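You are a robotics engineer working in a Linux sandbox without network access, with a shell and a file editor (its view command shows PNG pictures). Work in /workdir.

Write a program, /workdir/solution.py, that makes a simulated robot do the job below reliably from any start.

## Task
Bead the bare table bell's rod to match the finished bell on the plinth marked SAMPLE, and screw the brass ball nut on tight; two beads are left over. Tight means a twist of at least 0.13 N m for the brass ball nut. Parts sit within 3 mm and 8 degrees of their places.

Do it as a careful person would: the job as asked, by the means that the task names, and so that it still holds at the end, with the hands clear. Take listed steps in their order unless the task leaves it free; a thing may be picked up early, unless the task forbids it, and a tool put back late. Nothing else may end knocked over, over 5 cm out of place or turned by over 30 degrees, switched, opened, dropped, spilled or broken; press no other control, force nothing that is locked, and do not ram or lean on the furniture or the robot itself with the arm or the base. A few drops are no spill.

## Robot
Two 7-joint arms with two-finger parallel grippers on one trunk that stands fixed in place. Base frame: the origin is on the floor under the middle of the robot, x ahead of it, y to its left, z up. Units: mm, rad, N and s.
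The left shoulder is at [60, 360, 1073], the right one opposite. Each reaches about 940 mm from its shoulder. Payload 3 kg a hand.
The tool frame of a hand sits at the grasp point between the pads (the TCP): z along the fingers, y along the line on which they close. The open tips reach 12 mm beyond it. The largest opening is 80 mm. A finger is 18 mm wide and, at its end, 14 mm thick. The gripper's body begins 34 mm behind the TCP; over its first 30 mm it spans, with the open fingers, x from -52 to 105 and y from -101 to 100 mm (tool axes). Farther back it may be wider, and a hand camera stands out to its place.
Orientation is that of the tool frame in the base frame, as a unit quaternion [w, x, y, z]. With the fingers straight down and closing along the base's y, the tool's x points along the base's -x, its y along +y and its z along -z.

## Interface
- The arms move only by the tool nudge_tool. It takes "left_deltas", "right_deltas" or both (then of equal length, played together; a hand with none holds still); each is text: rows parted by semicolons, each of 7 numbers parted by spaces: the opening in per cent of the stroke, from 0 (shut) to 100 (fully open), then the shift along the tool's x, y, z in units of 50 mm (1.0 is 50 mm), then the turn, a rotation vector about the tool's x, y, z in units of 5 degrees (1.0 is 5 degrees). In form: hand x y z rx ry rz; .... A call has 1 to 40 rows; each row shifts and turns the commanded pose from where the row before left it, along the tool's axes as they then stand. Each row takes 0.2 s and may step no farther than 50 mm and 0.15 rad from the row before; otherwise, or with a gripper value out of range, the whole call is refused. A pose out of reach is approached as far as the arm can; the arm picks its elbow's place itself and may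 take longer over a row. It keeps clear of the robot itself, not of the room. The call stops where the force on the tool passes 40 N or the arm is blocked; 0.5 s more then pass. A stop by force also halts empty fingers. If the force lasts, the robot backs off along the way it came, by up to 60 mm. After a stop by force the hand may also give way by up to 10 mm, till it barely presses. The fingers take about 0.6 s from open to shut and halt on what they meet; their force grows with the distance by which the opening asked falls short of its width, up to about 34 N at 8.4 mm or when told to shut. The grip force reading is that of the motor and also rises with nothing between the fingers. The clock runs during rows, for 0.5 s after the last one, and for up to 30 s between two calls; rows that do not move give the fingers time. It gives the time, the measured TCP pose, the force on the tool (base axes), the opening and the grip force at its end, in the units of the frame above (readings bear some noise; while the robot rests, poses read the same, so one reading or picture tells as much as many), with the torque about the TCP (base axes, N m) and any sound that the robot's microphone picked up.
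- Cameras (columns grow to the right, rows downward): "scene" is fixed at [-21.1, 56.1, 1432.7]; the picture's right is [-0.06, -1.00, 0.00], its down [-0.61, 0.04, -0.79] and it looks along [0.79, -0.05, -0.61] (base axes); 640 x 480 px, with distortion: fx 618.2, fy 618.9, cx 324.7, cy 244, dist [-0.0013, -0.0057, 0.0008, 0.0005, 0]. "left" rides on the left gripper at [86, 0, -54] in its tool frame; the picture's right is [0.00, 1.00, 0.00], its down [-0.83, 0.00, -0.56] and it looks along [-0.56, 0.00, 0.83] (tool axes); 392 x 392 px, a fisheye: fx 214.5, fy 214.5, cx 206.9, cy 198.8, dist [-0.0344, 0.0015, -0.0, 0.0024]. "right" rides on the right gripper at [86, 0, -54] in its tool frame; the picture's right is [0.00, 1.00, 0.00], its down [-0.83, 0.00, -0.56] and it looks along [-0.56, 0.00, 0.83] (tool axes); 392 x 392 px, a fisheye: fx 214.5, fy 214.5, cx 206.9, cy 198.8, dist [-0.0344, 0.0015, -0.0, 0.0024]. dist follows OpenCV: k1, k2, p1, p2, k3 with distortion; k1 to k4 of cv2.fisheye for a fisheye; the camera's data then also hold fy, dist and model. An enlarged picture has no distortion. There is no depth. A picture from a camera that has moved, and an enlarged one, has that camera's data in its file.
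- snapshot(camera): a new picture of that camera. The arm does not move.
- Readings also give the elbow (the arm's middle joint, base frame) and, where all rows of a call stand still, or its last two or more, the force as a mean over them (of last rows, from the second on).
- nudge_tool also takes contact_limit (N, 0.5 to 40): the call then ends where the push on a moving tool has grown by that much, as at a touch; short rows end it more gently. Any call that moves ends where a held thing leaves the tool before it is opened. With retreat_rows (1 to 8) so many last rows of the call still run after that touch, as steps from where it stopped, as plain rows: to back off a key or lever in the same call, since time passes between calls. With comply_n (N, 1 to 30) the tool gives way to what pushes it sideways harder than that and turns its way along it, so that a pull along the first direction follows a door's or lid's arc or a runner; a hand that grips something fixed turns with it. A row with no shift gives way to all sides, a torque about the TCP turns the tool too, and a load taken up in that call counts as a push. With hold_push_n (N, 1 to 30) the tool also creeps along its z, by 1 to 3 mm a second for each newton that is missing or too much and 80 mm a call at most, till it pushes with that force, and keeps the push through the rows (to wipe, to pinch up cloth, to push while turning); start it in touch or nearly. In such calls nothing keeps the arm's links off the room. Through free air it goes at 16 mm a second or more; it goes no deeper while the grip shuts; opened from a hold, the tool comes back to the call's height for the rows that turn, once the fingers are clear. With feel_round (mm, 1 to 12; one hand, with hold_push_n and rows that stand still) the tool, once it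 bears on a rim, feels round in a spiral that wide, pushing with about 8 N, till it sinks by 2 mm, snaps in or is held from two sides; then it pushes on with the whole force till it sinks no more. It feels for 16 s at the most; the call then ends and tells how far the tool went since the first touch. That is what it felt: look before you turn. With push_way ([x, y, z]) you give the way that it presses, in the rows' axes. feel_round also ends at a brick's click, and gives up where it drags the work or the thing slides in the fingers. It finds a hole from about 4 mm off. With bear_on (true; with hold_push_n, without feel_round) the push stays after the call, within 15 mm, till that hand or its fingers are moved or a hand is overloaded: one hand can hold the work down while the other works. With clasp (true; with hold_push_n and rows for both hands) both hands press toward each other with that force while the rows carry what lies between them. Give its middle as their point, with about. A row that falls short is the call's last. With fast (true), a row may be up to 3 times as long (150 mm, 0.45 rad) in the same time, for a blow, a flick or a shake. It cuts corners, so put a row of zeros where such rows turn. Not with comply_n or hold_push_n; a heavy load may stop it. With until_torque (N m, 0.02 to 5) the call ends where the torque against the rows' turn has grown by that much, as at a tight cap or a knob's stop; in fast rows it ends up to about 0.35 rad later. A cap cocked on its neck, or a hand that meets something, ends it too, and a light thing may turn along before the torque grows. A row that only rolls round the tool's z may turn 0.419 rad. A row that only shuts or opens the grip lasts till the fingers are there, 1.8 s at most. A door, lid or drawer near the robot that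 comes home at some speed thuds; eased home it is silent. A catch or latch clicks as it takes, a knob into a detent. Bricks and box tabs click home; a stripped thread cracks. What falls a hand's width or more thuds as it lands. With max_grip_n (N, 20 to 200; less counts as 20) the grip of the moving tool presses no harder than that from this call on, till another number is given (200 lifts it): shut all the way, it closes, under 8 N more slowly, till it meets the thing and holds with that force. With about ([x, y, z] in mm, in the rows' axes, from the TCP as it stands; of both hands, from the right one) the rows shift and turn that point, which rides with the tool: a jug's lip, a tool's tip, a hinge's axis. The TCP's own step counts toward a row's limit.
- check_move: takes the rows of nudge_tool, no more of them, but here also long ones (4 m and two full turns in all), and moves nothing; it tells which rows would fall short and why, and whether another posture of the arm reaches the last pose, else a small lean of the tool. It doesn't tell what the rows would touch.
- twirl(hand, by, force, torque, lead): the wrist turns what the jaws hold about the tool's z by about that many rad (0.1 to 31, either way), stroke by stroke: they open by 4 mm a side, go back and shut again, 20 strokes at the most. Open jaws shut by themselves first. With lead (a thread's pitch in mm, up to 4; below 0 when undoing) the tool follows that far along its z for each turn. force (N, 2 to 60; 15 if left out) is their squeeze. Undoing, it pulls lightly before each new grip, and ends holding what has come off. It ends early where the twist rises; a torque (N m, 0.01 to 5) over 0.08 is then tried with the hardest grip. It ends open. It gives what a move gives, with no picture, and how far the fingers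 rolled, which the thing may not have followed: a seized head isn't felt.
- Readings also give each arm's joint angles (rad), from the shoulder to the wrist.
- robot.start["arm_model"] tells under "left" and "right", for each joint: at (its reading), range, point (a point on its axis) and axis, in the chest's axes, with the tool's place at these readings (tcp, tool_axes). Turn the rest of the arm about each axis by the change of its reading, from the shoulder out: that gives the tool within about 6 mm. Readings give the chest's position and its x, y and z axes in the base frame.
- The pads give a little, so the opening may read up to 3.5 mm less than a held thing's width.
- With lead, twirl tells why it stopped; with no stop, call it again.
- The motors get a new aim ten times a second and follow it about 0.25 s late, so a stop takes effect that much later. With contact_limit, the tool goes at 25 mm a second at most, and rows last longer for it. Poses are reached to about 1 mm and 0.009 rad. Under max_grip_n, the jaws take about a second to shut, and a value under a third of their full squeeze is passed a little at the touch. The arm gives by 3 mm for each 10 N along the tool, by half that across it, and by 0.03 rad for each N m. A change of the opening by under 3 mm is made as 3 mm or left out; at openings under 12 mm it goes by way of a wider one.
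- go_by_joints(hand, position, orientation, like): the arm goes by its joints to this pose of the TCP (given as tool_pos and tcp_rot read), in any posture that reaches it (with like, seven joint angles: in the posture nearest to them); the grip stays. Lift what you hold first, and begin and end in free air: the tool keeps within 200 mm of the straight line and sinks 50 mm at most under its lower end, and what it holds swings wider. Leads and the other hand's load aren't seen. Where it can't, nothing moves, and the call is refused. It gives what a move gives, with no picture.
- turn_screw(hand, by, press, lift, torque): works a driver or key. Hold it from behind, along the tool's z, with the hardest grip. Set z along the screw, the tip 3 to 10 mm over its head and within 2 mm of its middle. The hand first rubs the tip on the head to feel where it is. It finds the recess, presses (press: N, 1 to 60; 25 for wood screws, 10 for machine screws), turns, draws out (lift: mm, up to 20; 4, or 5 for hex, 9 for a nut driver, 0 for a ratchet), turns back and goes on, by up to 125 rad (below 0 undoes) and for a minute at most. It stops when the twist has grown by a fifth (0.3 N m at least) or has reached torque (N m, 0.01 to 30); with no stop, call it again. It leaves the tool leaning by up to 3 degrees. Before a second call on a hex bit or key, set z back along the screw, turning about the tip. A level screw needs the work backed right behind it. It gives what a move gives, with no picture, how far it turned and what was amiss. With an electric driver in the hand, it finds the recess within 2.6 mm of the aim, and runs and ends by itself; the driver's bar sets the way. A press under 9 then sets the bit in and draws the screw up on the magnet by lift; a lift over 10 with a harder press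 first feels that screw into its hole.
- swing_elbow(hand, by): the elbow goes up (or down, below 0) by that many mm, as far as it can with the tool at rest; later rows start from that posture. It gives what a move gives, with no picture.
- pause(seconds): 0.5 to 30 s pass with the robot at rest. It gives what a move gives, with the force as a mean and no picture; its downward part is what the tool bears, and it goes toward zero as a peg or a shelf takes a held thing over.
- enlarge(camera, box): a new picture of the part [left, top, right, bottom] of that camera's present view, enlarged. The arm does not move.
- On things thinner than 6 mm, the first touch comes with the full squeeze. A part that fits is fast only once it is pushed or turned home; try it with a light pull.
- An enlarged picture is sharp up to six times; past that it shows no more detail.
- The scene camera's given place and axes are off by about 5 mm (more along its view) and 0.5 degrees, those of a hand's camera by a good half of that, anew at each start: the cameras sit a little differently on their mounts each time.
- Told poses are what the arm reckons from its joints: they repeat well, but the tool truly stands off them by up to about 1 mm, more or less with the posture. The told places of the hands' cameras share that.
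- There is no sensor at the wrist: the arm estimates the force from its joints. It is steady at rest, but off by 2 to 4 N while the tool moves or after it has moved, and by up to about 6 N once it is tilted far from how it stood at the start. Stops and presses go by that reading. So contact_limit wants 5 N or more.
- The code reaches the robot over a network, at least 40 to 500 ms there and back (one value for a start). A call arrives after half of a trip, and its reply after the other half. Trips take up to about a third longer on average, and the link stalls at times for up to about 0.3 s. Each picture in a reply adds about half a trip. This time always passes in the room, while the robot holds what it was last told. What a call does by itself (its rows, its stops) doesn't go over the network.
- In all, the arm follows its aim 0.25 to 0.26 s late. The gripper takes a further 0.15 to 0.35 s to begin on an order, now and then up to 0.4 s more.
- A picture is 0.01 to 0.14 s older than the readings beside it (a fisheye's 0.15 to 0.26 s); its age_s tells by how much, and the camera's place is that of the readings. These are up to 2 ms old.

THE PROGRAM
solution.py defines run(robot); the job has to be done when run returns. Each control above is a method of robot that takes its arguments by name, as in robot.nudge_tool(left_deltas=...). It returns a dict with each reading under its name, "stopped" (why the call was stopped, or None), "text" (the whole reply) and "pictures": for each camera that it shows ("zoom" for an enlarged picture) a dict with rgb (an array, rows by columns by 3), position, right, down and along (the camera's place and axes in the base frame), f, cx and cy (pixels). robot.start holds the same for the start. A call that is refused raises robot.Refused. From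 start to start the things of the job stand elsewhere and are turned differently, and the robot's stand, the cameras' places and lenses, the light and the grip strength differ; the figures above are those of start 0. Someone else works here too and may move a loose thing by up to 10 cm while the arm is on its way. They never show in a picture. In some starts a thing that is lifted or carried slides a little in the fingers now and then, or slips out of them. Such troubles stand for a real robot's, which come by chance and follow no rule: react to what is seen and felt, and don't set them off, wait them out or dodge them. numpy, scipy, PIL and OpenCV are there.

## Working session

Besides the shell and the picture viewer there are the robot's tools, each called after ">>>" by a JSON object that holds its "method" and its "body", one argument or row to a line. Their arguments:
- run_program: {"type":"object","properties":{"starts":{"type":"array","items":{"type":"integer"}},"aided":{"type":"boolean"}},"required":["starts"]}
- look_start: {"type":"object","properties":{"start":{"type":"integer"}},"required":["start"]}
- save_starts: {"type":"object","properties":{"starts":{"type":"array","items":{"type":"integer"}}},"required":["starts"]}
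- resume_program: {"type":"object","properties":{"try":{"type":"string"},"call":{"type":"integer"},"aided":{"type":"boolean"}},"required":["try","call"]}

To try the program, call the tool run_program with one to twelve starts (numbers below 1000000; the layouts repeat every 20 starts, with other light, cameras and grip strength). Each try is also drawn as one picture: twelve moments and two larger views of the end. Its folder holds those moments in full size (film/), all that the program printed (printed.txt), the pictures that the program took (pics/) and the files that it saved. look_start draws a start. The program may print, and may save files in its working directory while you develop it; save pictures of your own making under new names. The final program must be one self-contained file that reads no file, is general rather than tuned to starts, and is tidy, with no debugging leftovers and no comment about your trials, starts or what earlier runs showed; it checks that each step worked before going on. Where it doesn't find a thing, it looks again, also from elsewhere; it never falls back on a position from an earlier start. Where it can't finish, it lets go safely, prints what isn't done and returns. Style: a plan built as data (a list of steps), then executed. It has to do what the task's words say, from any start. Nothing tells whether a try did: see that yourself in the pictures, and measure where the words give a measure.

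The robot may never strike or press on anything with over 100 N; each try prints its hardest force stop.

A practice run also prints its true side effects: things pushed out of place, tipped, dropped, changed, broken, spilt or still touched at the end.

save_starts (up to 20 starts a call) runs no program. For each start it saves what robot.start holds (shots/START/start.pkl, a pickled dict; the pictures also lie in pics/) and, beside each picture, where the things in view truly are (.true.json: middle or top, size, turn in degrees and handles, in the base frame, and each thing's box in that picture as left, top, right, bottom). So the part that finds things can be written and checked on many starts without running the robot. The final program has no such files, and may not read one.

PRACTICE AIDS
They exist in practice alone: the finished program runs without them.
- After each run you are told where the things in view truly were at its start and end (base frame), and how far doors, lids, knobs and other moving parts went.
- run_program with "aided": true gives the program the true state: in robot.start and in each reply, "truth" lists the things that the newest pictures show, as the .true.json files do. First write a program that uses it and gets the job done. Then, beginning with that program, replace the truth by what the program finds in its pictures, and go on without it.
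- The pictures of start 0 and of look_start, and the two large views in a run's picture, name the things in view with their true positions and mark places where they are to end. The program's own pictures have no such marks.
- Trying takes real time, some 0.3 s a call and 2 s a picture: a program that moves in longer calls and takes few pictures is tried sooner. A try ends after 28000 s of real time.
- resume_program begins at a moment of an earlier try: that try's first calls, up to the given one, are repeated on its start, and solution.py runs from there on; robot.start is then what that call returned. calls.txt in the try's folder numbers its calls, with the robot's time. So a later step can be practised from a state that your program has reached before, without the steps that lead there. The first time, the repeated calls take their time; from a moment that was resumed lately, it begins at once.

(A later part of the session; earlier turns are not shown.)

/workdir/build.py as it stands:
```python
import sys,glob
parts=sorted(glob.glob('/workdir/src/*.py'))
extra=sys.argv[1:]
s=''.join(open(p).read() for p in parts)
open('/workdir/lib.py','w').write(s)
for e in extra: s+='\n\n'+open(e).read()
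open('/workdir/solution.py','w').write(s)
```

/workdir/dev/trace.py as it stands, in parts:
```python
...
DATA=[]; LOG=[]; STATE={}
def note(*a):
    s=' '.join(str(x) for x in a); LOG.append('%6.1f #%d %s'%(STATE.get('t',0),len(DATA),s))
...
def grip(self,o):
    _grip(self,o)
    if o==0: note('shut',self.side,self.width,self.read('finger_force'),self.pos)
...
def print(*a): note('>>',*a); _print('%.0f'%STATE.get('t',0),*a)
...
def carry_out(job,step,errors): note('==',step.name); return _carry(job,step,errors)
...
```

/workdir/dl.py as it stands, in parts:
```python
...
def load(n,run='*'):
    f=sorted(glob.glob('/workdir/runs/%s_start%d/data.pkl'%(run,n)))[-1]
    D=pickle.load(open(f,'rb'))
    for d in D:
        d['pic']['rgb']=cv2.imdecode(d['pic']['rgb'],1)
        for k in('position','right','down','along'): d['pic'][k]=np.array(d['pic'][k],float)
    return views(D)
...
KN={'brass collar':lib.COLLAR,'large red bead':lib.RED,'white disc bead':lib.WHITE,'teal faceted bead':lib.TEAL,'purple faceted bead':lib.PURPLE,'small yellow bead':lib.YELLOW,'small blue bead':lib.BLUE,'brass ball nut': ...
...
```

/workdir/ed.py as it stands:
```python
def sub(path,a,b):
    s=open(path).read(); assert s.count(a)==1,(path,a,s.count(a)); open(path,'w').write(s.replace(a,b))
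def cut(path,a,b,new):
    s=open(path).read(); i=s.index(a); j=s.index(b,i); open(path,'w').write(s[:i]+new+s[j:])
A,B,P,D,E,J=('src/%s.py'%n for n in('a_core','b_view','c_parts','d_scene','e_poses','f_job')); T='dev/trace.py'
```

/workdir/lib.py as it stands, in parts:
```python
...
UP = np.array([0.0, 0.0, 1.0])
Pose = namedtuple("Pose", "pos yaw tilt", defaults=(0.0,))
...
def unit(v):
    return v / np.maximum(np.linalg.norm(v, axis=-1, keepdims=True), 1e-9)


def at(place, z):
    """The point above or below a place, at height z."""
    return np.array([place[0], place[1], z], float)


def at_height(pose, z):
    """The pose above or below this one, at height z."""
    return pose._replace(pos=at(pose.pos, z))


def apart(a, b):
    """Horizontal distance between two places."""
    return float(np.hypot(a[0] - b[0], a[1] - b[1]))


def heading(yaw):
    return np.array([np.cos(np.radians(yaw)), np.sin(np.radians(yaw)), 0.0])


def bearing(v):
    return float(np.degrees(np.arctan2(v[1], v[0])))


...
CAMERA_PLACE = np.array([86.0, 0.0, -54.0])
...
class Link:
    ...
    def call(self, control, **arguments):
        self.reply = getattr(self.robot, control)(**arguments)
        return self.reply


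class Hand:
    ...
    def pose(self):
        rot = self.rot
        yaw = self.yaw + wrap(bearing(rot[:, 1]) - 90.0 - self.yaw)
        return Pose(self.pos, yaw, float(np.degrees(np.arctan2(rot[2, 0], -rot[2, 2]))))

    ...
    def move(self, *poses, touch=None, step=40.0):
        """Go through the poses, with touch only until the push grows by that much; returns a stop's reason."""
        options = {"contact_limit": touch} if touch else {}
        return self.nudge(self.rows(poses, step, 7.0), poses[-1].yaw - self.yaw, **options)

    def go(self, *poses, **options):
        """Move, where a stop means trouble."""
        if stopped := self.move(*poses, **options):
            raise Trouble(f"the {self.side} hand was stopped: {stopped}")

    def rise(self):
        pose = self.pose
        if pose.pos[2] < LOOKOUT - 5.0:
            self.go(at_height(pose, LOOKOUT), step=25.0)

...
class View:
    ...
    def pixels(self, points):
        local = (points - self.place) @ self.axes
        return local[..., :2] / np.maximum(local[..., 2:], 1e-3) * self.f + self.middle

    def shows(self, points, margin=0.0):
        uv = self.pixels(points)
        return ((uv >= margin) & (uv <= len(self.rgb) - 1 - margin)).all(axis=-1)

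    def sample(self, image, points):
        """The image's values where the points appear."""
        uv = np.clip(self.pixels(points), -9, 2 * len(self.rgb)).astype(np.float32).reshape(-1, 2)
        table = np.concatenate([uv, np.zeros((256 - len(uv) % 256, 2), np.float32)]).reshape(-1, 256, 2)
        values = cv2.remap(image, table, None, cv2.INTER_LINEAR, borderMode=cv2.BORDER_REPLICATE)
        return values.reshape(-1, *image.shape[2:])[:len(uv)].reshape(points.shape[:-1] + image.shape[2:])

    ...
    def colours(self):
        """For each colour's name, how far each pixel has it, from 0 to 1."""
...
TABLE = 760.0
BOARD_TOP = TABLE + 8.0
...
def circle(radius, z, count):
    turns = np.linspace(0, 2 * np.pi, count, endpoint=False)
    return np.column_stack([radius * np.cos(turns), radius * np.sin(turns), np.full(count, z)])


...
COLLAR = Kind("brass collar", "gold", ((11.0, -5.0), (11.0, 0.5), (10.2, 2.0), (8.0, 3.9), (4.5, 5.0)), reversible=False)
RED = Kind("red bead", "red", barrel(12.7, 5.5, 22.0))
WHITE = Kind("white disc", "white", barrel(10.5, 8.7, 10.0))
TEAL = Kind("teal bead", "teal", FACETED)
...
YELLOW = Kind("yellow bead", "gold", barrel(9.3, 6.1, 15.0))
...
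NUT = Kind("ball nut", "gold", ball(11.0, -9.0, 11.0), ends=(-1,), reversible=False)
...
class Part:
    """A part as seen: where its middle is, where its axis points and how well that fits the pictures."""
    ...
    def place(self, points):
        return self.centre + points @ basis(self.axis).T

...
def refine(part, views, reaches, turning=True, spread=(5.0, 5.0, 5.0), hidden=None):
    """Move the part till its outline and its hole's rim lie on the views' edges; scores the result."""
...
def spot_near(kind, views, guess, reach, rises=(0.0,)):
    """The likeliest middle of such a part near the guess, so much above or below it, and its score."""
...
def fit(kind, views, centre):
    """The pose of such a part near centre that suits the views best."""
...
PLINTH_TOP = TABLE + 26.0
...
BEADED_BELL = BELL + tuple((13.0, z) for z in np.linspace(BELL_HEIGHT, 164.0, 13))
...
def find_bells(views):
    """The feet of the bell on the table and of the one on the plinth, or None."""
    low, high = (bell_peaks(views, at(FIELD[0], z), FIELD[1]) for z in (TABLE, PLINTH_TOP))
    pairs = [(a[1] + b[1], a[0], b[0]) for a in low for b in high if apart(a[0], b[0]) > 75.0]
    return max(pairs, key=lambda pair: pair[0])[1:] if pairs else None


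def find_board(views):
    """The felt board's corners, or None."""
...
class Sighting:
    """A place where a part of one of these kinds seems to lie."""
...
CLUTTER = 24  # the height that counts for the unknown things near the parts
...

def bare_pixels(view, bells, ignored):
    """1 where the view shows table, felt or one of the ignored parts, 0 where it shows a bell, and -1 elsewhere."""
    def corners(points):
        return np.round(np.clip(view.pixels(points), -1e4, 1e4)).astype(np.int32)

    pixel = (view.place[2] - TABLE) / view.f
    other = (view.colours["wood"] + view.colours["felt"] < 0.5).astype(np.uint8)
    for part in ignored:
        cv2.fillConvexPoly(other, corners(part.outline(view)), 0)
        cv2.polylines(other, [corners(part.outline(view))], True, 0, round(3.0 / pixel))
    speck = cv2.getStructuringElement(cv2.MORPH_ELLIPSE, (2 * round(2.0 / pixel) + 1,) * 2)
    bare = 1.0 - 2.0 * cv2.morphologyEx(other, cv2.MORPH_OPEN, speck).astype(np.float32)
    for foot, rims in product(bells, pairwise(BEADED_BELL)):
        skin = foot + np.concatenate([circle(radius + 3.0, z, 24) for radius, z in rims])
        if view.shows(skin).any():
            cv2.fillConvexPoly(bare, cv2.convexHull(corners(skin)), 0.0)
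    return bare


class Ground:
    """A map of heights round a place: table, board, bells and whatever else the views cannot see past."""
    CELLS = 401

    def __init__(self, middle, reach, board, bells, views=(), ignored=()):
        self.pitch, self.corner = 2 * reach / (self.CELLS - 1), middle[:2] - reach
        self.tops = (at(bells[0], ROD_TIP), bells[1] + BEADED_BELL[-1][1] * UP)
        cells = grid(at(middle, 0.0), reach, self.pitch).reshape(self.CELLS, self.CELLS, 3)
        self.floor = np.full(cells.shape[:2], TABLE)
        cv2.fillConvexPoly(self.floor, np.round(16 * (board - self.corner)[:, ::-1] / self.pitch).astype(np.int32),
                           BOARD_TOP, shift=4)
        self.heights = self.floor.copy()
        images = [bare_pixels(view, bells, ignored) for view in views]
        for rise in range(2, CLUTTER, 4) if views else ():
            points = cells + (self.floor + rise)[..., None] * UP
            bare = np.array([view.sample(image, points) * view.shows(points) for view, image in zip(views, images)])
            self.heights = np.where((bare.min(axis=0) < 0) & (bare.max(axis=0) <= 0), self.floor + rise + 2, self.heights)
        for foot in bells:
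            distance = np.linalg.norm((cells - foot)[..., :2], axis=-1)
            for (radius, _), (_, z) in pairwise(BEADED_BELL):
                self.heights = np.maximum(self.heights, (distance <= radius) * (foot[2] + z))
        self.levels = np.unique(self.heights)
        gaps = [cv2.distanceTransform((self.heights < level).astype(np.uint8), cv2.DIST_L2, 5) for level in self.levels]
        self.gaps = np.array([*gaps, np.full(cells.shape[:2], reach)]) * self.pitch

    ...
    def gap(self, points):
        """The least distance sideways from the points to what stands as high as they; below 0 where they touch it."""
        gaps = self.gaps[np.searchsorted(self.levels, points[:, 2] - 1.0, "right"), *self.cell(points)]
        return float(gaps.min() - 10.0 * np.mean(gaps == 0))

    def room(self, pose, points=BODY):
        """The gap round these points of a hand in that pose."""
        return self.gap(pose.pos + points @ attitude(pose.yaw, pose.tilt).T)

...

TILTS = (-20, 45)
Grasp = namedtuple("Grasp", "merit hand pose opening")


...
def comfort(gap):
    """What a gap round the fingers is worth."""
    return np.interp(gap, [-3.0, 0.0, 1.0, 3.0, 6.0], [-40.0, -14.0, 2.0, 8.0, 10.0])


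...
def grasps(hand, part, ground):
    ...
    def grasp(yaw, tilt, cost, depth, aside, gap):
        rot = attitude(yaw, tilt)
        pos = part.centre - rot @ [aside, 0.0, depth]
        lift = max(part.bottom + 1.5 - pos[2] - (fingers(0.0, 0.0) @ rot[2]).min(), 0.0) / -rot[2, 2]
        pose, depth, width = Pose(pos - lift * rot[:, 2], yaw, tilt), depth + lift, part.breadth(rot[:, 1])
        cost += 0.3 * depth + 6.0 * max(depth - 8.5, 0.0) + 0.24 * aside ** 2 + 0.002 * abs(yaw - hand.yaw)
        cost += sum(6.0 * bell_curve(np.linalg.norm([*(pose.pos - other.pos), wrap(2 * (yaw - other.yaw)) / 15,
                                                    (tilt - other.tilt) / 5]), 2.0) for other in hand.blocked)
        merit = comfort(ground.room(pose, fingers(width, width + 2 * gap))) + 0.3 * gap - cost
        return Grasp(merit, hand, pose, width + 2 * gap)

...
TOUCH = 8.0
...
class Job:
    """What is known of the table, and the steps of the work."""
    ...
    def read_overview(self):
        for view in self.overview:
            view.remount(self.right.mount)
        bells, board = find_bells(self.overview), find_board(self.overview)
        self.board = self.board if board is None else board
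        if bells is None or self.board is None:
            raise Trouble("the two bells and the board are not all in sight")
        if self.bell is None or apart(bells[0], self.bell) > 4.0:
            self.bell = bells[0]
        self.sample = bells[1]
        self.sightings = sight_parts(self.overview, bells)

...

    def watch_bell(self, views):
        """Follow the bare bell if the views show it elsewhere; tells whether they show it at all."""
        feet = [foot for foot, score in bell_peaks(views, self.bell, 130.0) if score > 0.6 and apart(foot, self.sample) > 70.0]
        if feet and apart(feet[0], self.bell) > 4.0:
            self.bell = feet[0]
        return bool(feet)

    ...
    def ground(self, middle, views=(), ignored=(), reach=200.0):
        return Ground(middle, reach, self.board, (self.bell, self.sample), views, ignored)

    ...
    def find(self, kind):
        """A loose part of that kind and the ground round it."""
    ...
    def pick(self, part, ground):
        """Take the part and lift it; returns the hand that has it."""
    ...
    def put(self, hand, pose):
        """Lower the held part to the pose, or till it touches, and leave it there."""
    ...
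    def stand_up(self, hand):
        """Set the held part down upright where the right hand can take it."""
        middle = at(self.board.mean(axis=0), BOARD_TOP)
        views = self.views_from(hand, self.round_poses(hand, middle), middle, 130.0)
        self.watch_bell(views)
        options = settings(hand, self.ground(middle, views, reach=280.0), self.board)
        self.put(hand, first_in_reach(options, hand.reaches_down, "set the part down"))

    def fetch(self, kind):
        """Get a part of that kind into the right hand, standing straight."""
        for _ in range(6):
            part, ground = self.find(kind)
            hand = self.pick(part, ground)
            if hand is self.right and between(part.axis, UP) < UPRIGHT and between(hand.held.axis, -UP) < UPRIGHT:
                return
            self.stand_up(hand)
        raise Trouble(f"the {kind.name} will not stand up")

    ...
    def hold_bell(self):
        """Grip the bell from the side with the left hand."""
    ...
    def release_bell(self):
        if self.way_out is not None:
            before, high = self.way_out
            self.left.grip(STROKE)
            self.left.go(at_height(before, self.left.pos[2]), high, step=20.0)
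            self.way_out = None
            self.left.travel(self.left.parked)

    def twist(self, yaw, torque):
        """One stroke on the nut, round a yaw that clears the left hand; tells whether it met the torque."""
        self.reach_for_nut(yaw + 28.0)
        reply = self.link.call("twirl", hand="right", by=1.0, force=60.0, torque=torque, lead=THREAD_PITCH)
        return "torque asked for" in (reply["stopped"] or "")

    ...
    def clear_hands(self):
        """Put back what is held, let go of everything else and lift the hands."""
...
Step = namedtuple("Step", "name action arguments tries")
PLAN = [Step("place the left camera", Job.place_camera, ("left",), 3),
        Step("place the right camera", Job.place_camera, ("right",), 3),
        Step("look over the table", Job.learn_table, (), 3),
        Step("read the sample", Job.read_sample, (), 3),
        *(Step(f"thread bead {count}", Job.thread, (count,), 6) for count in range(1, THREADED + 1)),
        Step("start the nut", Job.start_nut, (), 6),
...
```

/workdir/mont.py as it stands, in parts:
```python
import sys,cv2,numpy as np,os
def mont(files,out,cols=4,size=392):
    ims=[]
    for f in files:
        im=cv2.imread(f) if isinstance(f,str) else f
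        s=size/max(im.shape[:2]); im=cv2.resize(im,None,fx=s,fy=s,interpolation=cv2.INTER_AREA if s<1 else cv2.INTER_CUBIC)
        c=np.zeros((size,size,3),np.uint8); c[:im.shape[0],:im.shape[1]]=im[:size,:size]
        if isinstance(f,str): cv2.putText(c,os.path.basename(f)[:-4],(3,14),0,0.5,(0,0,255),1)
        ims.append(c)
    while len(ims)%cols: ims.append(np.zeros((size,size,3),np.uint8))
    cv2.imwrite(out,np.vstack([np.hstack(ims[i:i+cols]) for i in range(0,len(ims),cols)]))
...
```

View /workdir/v/m.png

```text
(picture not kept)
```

```bash
cd /workdir
cat > t_sl.py <<'E'
import glob,re,numpy as np
for f in sorted(glob.glob('runs/0[2-9]*_start*/log.txt')):
    if int(f[5:8])<24: continue
    last=None; out=[]; lifts=0
    for l in open(f):
        m=re.search(r'in_fingers <(\w+) (\w+ \w+) c\[(.*?)\].* e([\d.]+)',l)
        if m:
            c=np.array(m[3].split(),float)
            if m[1]=='pick': last=c; lifts+=1
            elif last is not None and (abs(c-last).max()>0.6 or float(m[4])<.5): out.append('%s dz%.1f e%s'%(m[2],(c-last)[2],m[4]))
        if 'STOP' in l and 'left the tool' in l: out.append('SLIP '+l.split()[0])
    if lifts: print(f[5:-8],lifts,out)
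E
python3 t_sl.py
```

```text
024_start0 8 ['white disc dz1.4 e0.64']
024_start4 7 []
024_start6 7 []
024_start7 8 []
024_start8 9 []
024_start9 8 []
028_start22 9 []
028_start23 1 ['SLIP 142.0']
028_start25 11 []
028_start31 6 []
028_start32 4 []
028_start33 11 ['white disc dz0.7 e0.80']
028_start34 8 []
031_start41 10 ['yellow bead dz-0.9 e0.95', 'SLIP 917.9']
031_start42 10 ['brass collar dz3.8 e0.73', 'white disc dz0.7 e0.82', 'teal bead dz1.6 e0.64']
031_start43 10 ['teal bead dz0.2 e0.49']
031_start51 10 []
031_start52 10 ['brass collar dz1.4 e0.94', 'white disc dz1.7 e0.57']
031_start53 13 []
```

```bash
cd /workdir && python3 - <<'E'
from ed import *
cut(D,'def bare_pixels','class Ground','''def bare_pixels(view, bells, ignored):
    """1 where the view shows table or felt, 0 where it shows a bell or one of the ignored parts, and -1 elsewhere."""
    def paint(points):
        cv2.fillConvexPoly(bare, cv2.convexHull(np.round(np.clip(view.pixels(points), -1e4, 1e4)).astype(np.int32)), 0.0)

    other = (view.colours["wood"] + view.colours["felt"] < 0.5).astype(np.uint8)
    speck = cv2.getStructuringElement(cv2.MORPH_ELLIPSE, (2 * round(2.0 * view.f / (view.place[2] - TABLE)) + 1,) * 2)
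    bare = 1.0 - 2.0 * cv2.morphologyEx(other, cv2.MORPH_OPEN, speck).astype(np.float32)
    for part in ignored:
        paint(part.place(1.2 * part.kind.skin))
    for foot, rims in product(bells, pairwise(BEADED_BELL)):
        skin = foot + np.concatenate([circle(radius + 3.0, z, 24) for radius, z in rims])
        if view.shows(skin).any():
            paint(skin)
    return bare


''')
sub(D,'for rise in range(2, CLUTTER, 4) if views else ():','for rise in range(4, CLUTTER + 1, 4) if views else ():')
sub(D,'self.floor + rise + 2, self.heights)','self.floor + rise + 1, self.heights)')
E
python3 build.py; python3 t_g.py 031:41:75 031:43:168 031:41:195 031:52:90 031:42:87 031:51:138
```

```text
{'name': 'trinket dish', 'centre': [855.0, 25.0, 772.0], 'size': [110.0, 110.0, 24.0], 'yaw': -90.0, 'tilt': 0, 'foot_top_z': [760.0, 784.0]} {'name': 'kitchen scale', 'centre': [930.0, 180.0, 769.0], 'size': [170.0, 220.0, 18.0], 'yaw': -90.0, 'tilt': 0, 'foot_top_z': [760.0, 778.0]}
```

View /workdir/v/m.png

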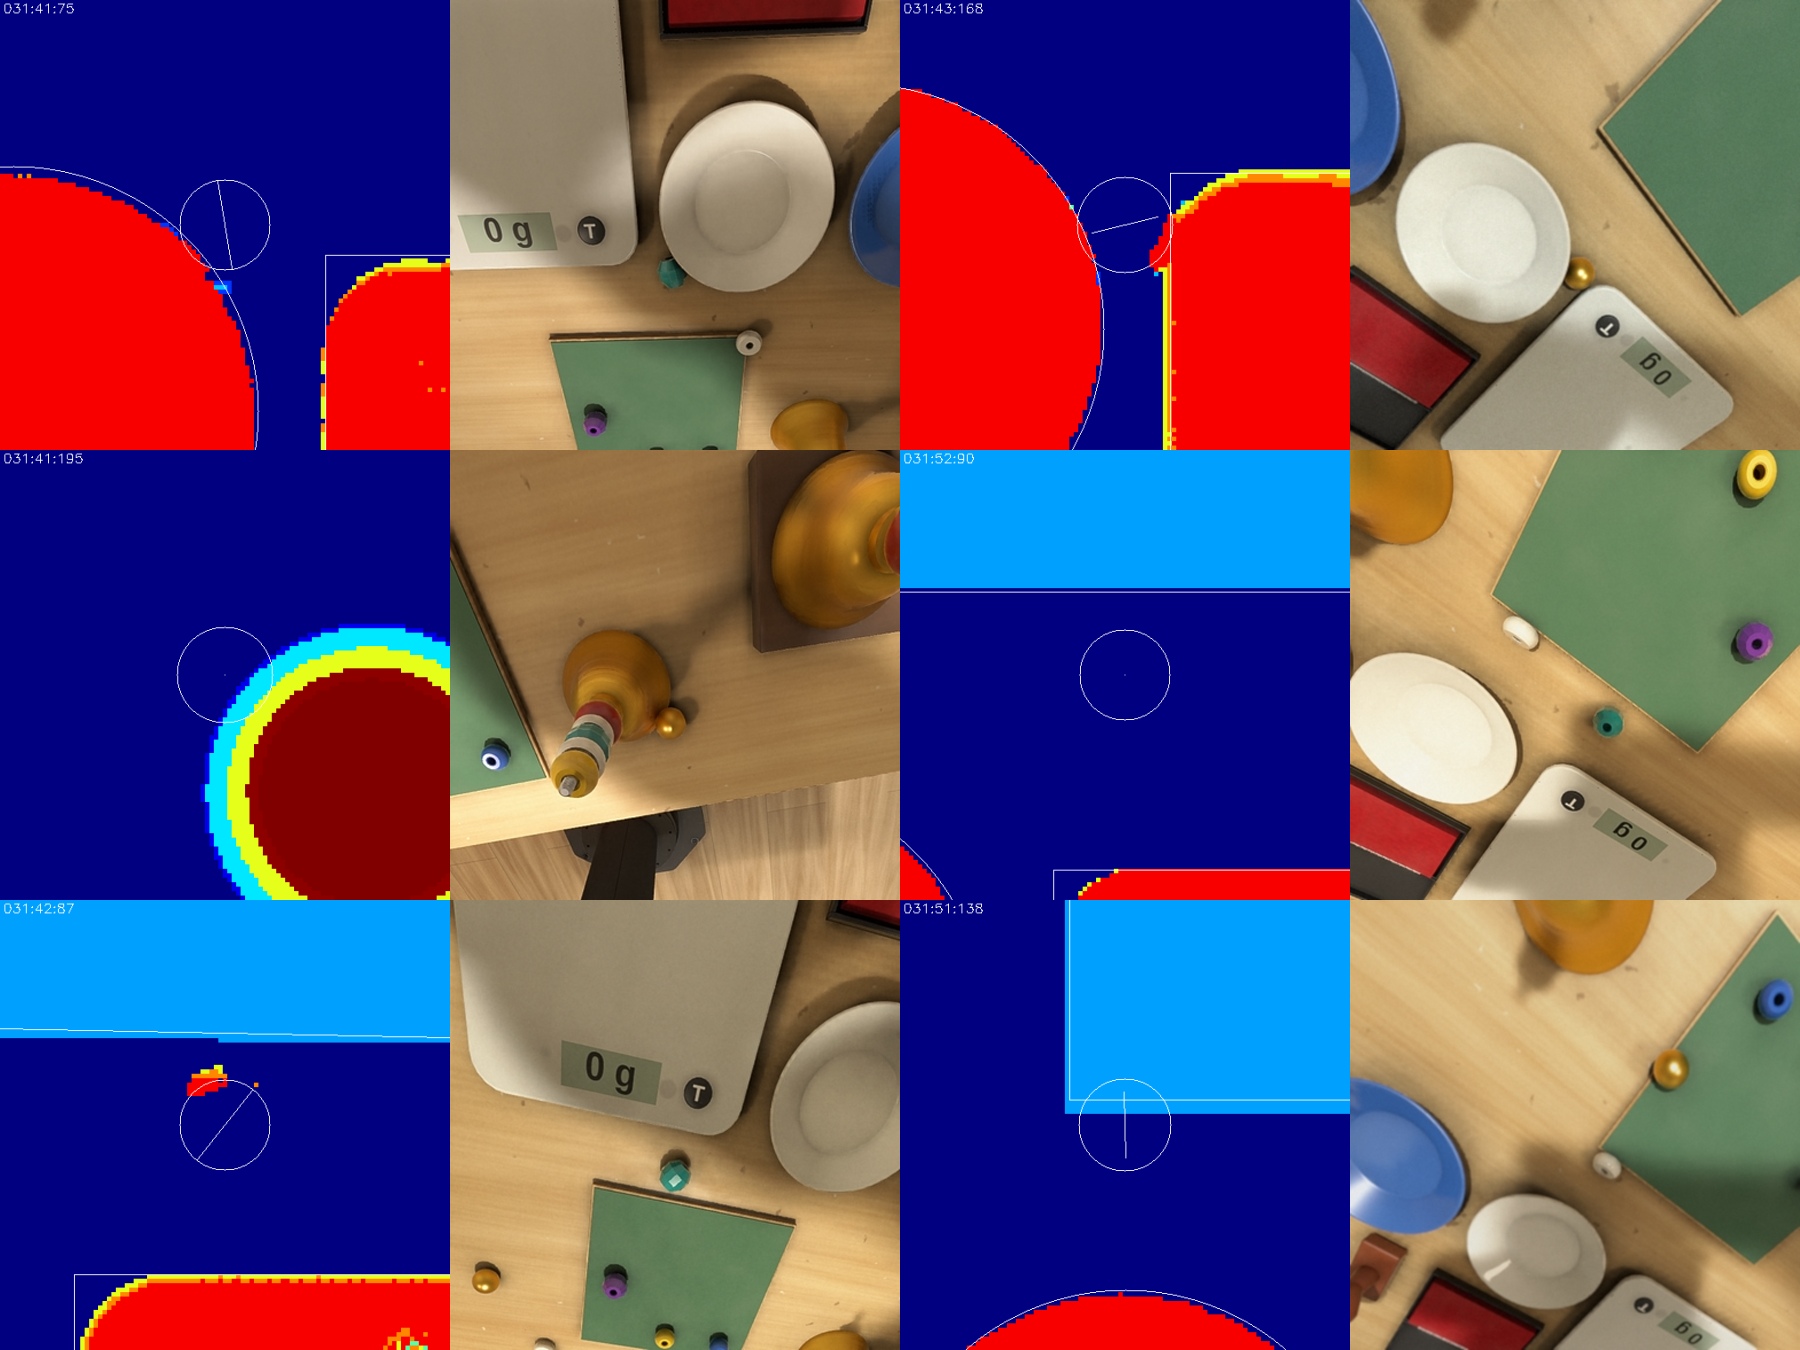

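```bash
cd /workdir && python3 - <<'E'
from ed import *
cut(D,'def bare_pixels','class Ground','''def bare_pixels(view, bells, ignored):
    """1 where the view shows table, felt or one of the ignored parts, 0 where it shows a bell, and -1 elsewhere."""
    def wipe(image, points):
        if view.shows(points).any():
            cv2.fillConvexPoly(image, cv2.convexHull(np.round(np.clip(view.pixels(points), -1e4, 1e4)).astype(np.int32)), 0)

    other = (view.colours["wood"] + view.colours["felt"] < 0.5).astype(np.uint8)
    for part in ignored:
        unhidden = view.sample(view.colours[part.kind.colour], part.place(0.9 * part.kind.skin)) > 0.3
        wipe(other, part.place(part.kind.skin[unhidden]))
    speck = cv2.getStructuringElement(cv2.MORPH_ELLIPSE, (2 * round(2.0 * view.f / (view.place[2] - TABLE)) + 1,) * 2)
    bare = 1.0 - 2.0 * cv2.morphologyEx(other, cv2.MORPH_OPEN, speck).astype(np.float32)
    for foot, rims in product(bells, pairwise(BEADED_BELL)):
        wipe(bare, foot + np.concatenate([circle(radius + 3.0, z, 24) for radius, z in rims]))
    return bare


''')
E
python3 build.py; cat > t_g2.py <<'E'
"""nearest mapped clutter vs truth, in every look"""
import sys,glob,re
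from dl import *
from lib import *
for f in sorted(glob.glob('runs/0%s_start*/data.pkl'%sys.argv[1])):
    run,n=re.findall(r'(\d+)_start(\d+)',f)[0]; D=load(int(n),run); out=[]
    I=[i for i,d in enumerate(D) if d['tag']=='look_at'][::6]
    board=find_board([d['v'] for d in D if d['tag']=='survey'][:8])
    for i in I:
        close=[d['v'] for d in D[i:i+6:2]]; wide=[d['v'] for d in D[i+1:i+6:2]]
        T={t['name']:t for d in D[:i+6] for t in d['truth']}; N={(t['name'],tuple(t['centre'])):t for d in D[i:i+6] for t in d['truth']}
        mid=D[i]['v']; cand=[t for t in D[i]['truth'] if t['name'] in KN and t['centre'][2]<800]
        if not cand: continue
        t=min(cand,key=lambda t:np.linalg.norm(mid.pixels(np.array(t['centre'],float))-196)); k=KN[t['name']]
        c=spot_near(k,close,at(t['centre'],TABLE+k.foot),18.,np.arange(0,25,3.))[0]
        p=refine(Part(k,c),close,(2,1.5,1,.8),False) if t['tilt']<5 else fit(k,close,c)
        G=Ground(p.centre,200.,board,(at(T['bare table bell']['centre'],TABLE),at(T['finished sample bell']['centre'],PLINTH_TOP)),wide,[p])
        g=G.gap(at(p.centre,BOARD_TOP+2)[None]); true=99
        for o in N.values():
            if o['centre']==t['centre'] or o['name']=='green bead board' or o['centre'][2]>800 and 'bell' not in o['name']: continue
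            if o['name'] in KN or 'dish' in o['name'] or 'bell' in o['name']: true=min(true,apart(o['centre'],p.centre)-o['size'][0]/2)
            elif o['size'][2]>9: true=min(true,-cv2.pointPolygonTest(cv2.boxPoints((tuple(o['centre'][:2]),tuple(o['size'][:2]),o['yaw'])),p.centre[:2].tolist(),True))
        if min(g,true)<32: out.append('%d %s map%.0f true%.0f'%(i,k.name[:3],g,true))
    print(run,n,'; '.join(out))
E
(python3 t_g2.py 31 > /tmp/a.txt &  python3 t_g2.py 2[48]; wait; cat /tmp/a.txt)
```

```text
Traceback (most recent call last):
  File "/workdir/t_g2.py", line 22, in <module>
    elif o['size'][2]>9: true=min(true,-cv2.pointPolygonTest(cv2.boxPoints((tuple(o['centre'][:2]),tuple(o['size'][:2]),o['yaw'])),p.centre[:2].tolist(),True))
         ~^^^^^^^^
KeyError: 'size'
Traceback (most recent call last):
  File "/workdir/t_g2.py", line 22, in <module>
    elif o['size'][2]>9: true=min(true,-cv2.pointPolygonTest(cv2.boxPoints((tuple(o['centre'][:2]),tuple(o['size'][:2]),o['yaw'])),p.centre[:2].tolist(),True))
         ~^^^^^^^^
KeyError: 'size'
```

```bash
cd /workdir && sed -i "s/elif o\['size'\]\[2\]>9/elif o.get('size',[0,0,0])[2]>9/" t_g2.py; export OMP_NUM_THREADS=1; (python3 t_g2.py 31 > /tmp/a.txt &  python3 t_g2.py 2[48]; wait; cat /tmp/a.txt);  python3 t_g.py 031:41:75 031:43:168 031:42:87 031:51:138
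```

```text
024 0 
024 4 
024 6 
024 7 120 tea map27 true26
024 8 144 bal map32 true31
024 9 
028 21 
028 22 
028 23 36 bal map12 true9; 56 bal map11 true9; 76 bal map11 true9; 82 bal map12 true9; 102 bal map11 true9; 122 bal map11 true9; 142 bal map11 true9; 162 bal map12 true9; 182 bal map12 true9
028 25 90 tea map30 true26
028 31 
028 32 
028 33 
028 34 54 whi map29 true26; 112 whi map18 true18; 126 whi map18 true17
031 41 75 tea map10 true8; 82 tea map19 true17; 91 tea map22 true20; 103 tea map30 true30; 195 bal map6 true5; 201 bal map6 true5; 207 bal map6 true5; 213 bal map6 true5; 219 bal map6 true5
031 42 
031 43 42 red map13 true12; 99 bal map1 true9; 112 bal map-10 true9; 168 bal map10 true9; 175 bal map11 true10; 182 bal map12 true10
031 51 
031 52 
031 53 
{'name': 'trinket dish', 'centre': [855.0, 25.0, 772.0], 'size': [110.0, 110.0, 24.0], 'yaw': -90.0, 'tilt': 0, 'foot_top_z': [760.0, 784.0]} {'name': 'kitchen scale', 'centre': [930.0, 180.0, 769.0], 'size': [170.0, 220.0, 18.0], 'yaw': -90.0, 'tilt': 0, 'foot_top_z': [760.0, 778.0]}
```

View /workdir/v/m.png

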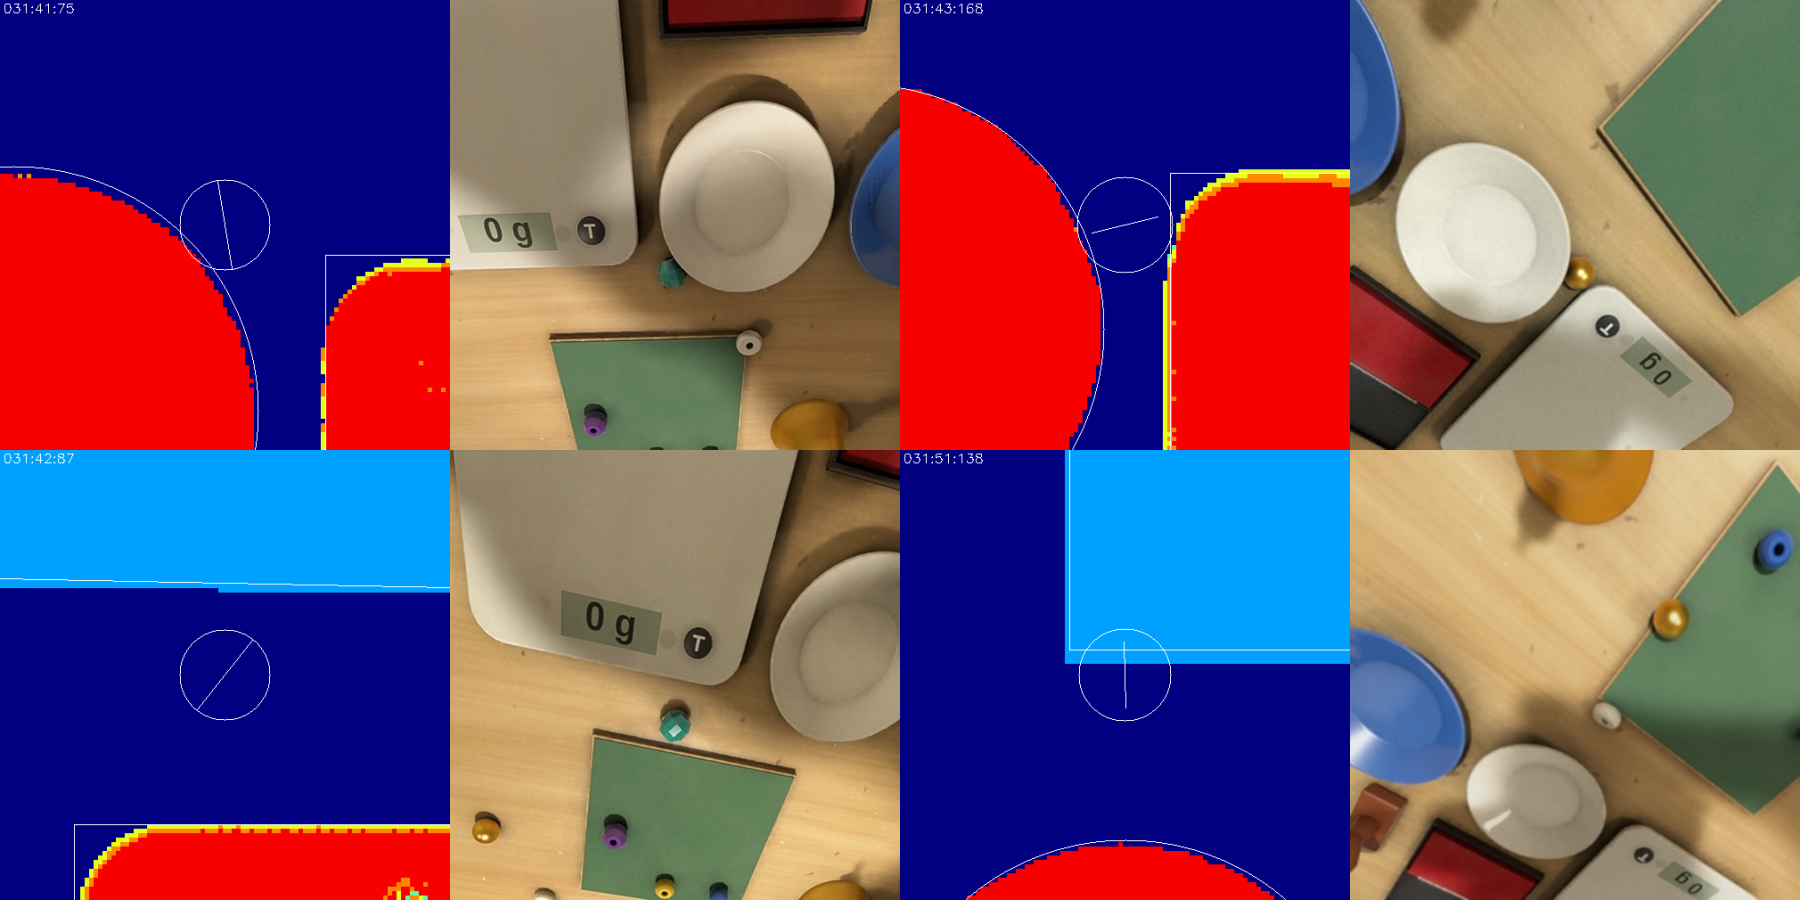

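```bash
cd /workdir && python3 - <<'E'
from ed import *
sub(E,'''        merit = comfort(''','''        cost += 8.0 * (ground.room(Pose(part.centre, yaw, tilt), SIGHT_LINE) <= 0.0)
        merit = comfort(''')
sub(E,'TILTS = (-20, 45)\n','TILTS = (-20, 45)\nSIGHT_LINE = np.outer(np.arange(12.0, 45.0, 4.0), unit(CAMERA_PLACE))\n')
sub(J,'''        self.watch_bell(views)
        options = settings''','''        self.watch_bell(views)
        self.watch_board(views)
        options = settings''')
sub(J,'''        bells, board = find_bells(self.overview), find_board(self.overview)
        self.board = self.board if board is None else board
''','''        bells = find_bells(self.overview)
        self.watch_board(self.overview)
''')
sub(J,'''    def watch_bell(self, views):''','''    def watch_board(self, views):
        if (board := find_board(views)) is not None:
            self.board = board

    def watch_bell(self, views):''')
sub(J,'''            part, ground = self.find(kind)
            hand = self.pick(part, ground)
''','''            part, ground = self.find(kind)
            if apart(part.centre, self.bell) < 56.0:
                self.slide_bell(part, ground)
                continue
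            hand = self.pick(part, ground)
''')
sub(J,'''    def twist(self, yaw, torque):''','''    def slide_bell(self, part, ground):
        """Slide the bell a little away from a part that lies against it."""
        ways = [heading(bearing(self.bell - part.centre) + turn) for turn in range(-45, 46, 15)]
        way = max(ways, key=lambda way: min(ground.gap(self.bell + [65.0 * way + 2.0 * UP]), 15.0)
                  - 0.1 * apart(self.bell + 25.0 * way, self.board.mean(axis=0)))
        self.hold_bell()
        self.sightings.insert(0, Sighting([part.kind], part.centre))
        start = self.left.pose
        self.left.move(start._replace(pos=start.pos + 25.0 * way), touch=TOUCH, step=2.5)
        shift = at(self.left.pos - start.pos, 0.0)
        self.bell, self.way_out = self.bell + shift, [pose._replace(pos=pose.pos + shift) for pose in self.way_out]
        self.release_bell()

    def twist(self, yaw, torque):''')
E
cat > dev/drop.py <<'E'
# practice probe: let a fetched part fall from the lift, then see whether fetch gets it back
import random
def true_of(robot,job,kind):
    names={'brass collar':COLLAR,'large red bead':RED,'white disc bead':WHITE,'teal faceted bead':TEAL,'small yellow bead':YELLOW,'brass ball nut':NUT}
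    for d in DATA[::-1]:
        T=[(t['centre'],t['tilt']) for t in d['truth'] or [] if names.get(t['name']) is kind]
        if T: return T
def _run(robot):
    job, errors = Job(robot), (Trouble, robot.Refused)
    for step in PLAN[:3]: carry_out(job,step,errors)
    for kind in DROPS:
        for n in range(3):
            if not carry_out(job,Step('fetch '+kind.name,Job.fetch,(kind,),3),errors): job.clear_hands(); break
            h=job.right; print('GOT',kind.name,true_of(robot,job,kind))
            if n==2: job.put(h,h.taken); break
            h.go(at_height(h.pose,random.uniform(820,960))); h.held=None; h.grip(h.width+8); job.link.call('pause',seconds=4); h.rise()
            note('DROPPED',kind.name,h.pos)
DROPS=(NUT,COLLAR)
E
python3 build.py dev/trace.py dev/drop.py; grep -n "" runs/031_start41/calls.txt | grep -n -i "left the tool\| 91[5-9]\." | head; head -c 600 runs/031_start41/calls.txt
```

```text
686:686:686 915.0 s nudge_tool
687:687:687 916.4 s pause
688:688:688 916.4 s enlarge
689:689:689 917.9 s nudge_tool
690:690:690 918.8 s nudge_tool
1 0.1 s enlarge
2 0.1 s enlarge
3 0.4 s check_move
4 3.2 s nudge_tool
5 3.2 s enlarge
6 3.4 s enlarge
7 3.5 s check_move
8 5.3 s nudge_tool
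9 5.4 s check_move
10 7.7 s nudge_tool
11 9.1 s pause
12 9.1 s enlarge
13 9.2 s enlarge
14 9.3 s check_move
15 11.7 s nudge_tool
16 13.0 s pause
17 13.1 s enlarge
18 13.2 s enlarge
19 13.3 s check_move
20 14.8 s nudge_tool
21 16.2 s pause
22 16.3 s enlarge
23 16.4 s enlarge
24 16.4 s check_move
25 18.8 s nudge_tool
26 20.1 s pause
27 20.2 s enlarge
28 20.3 s enlarge
29 27.1 s check_move
30 28.8 s nudge_tool
31 30.2 s pause
32 30.2 s enlarge
33 30.3 s check
```

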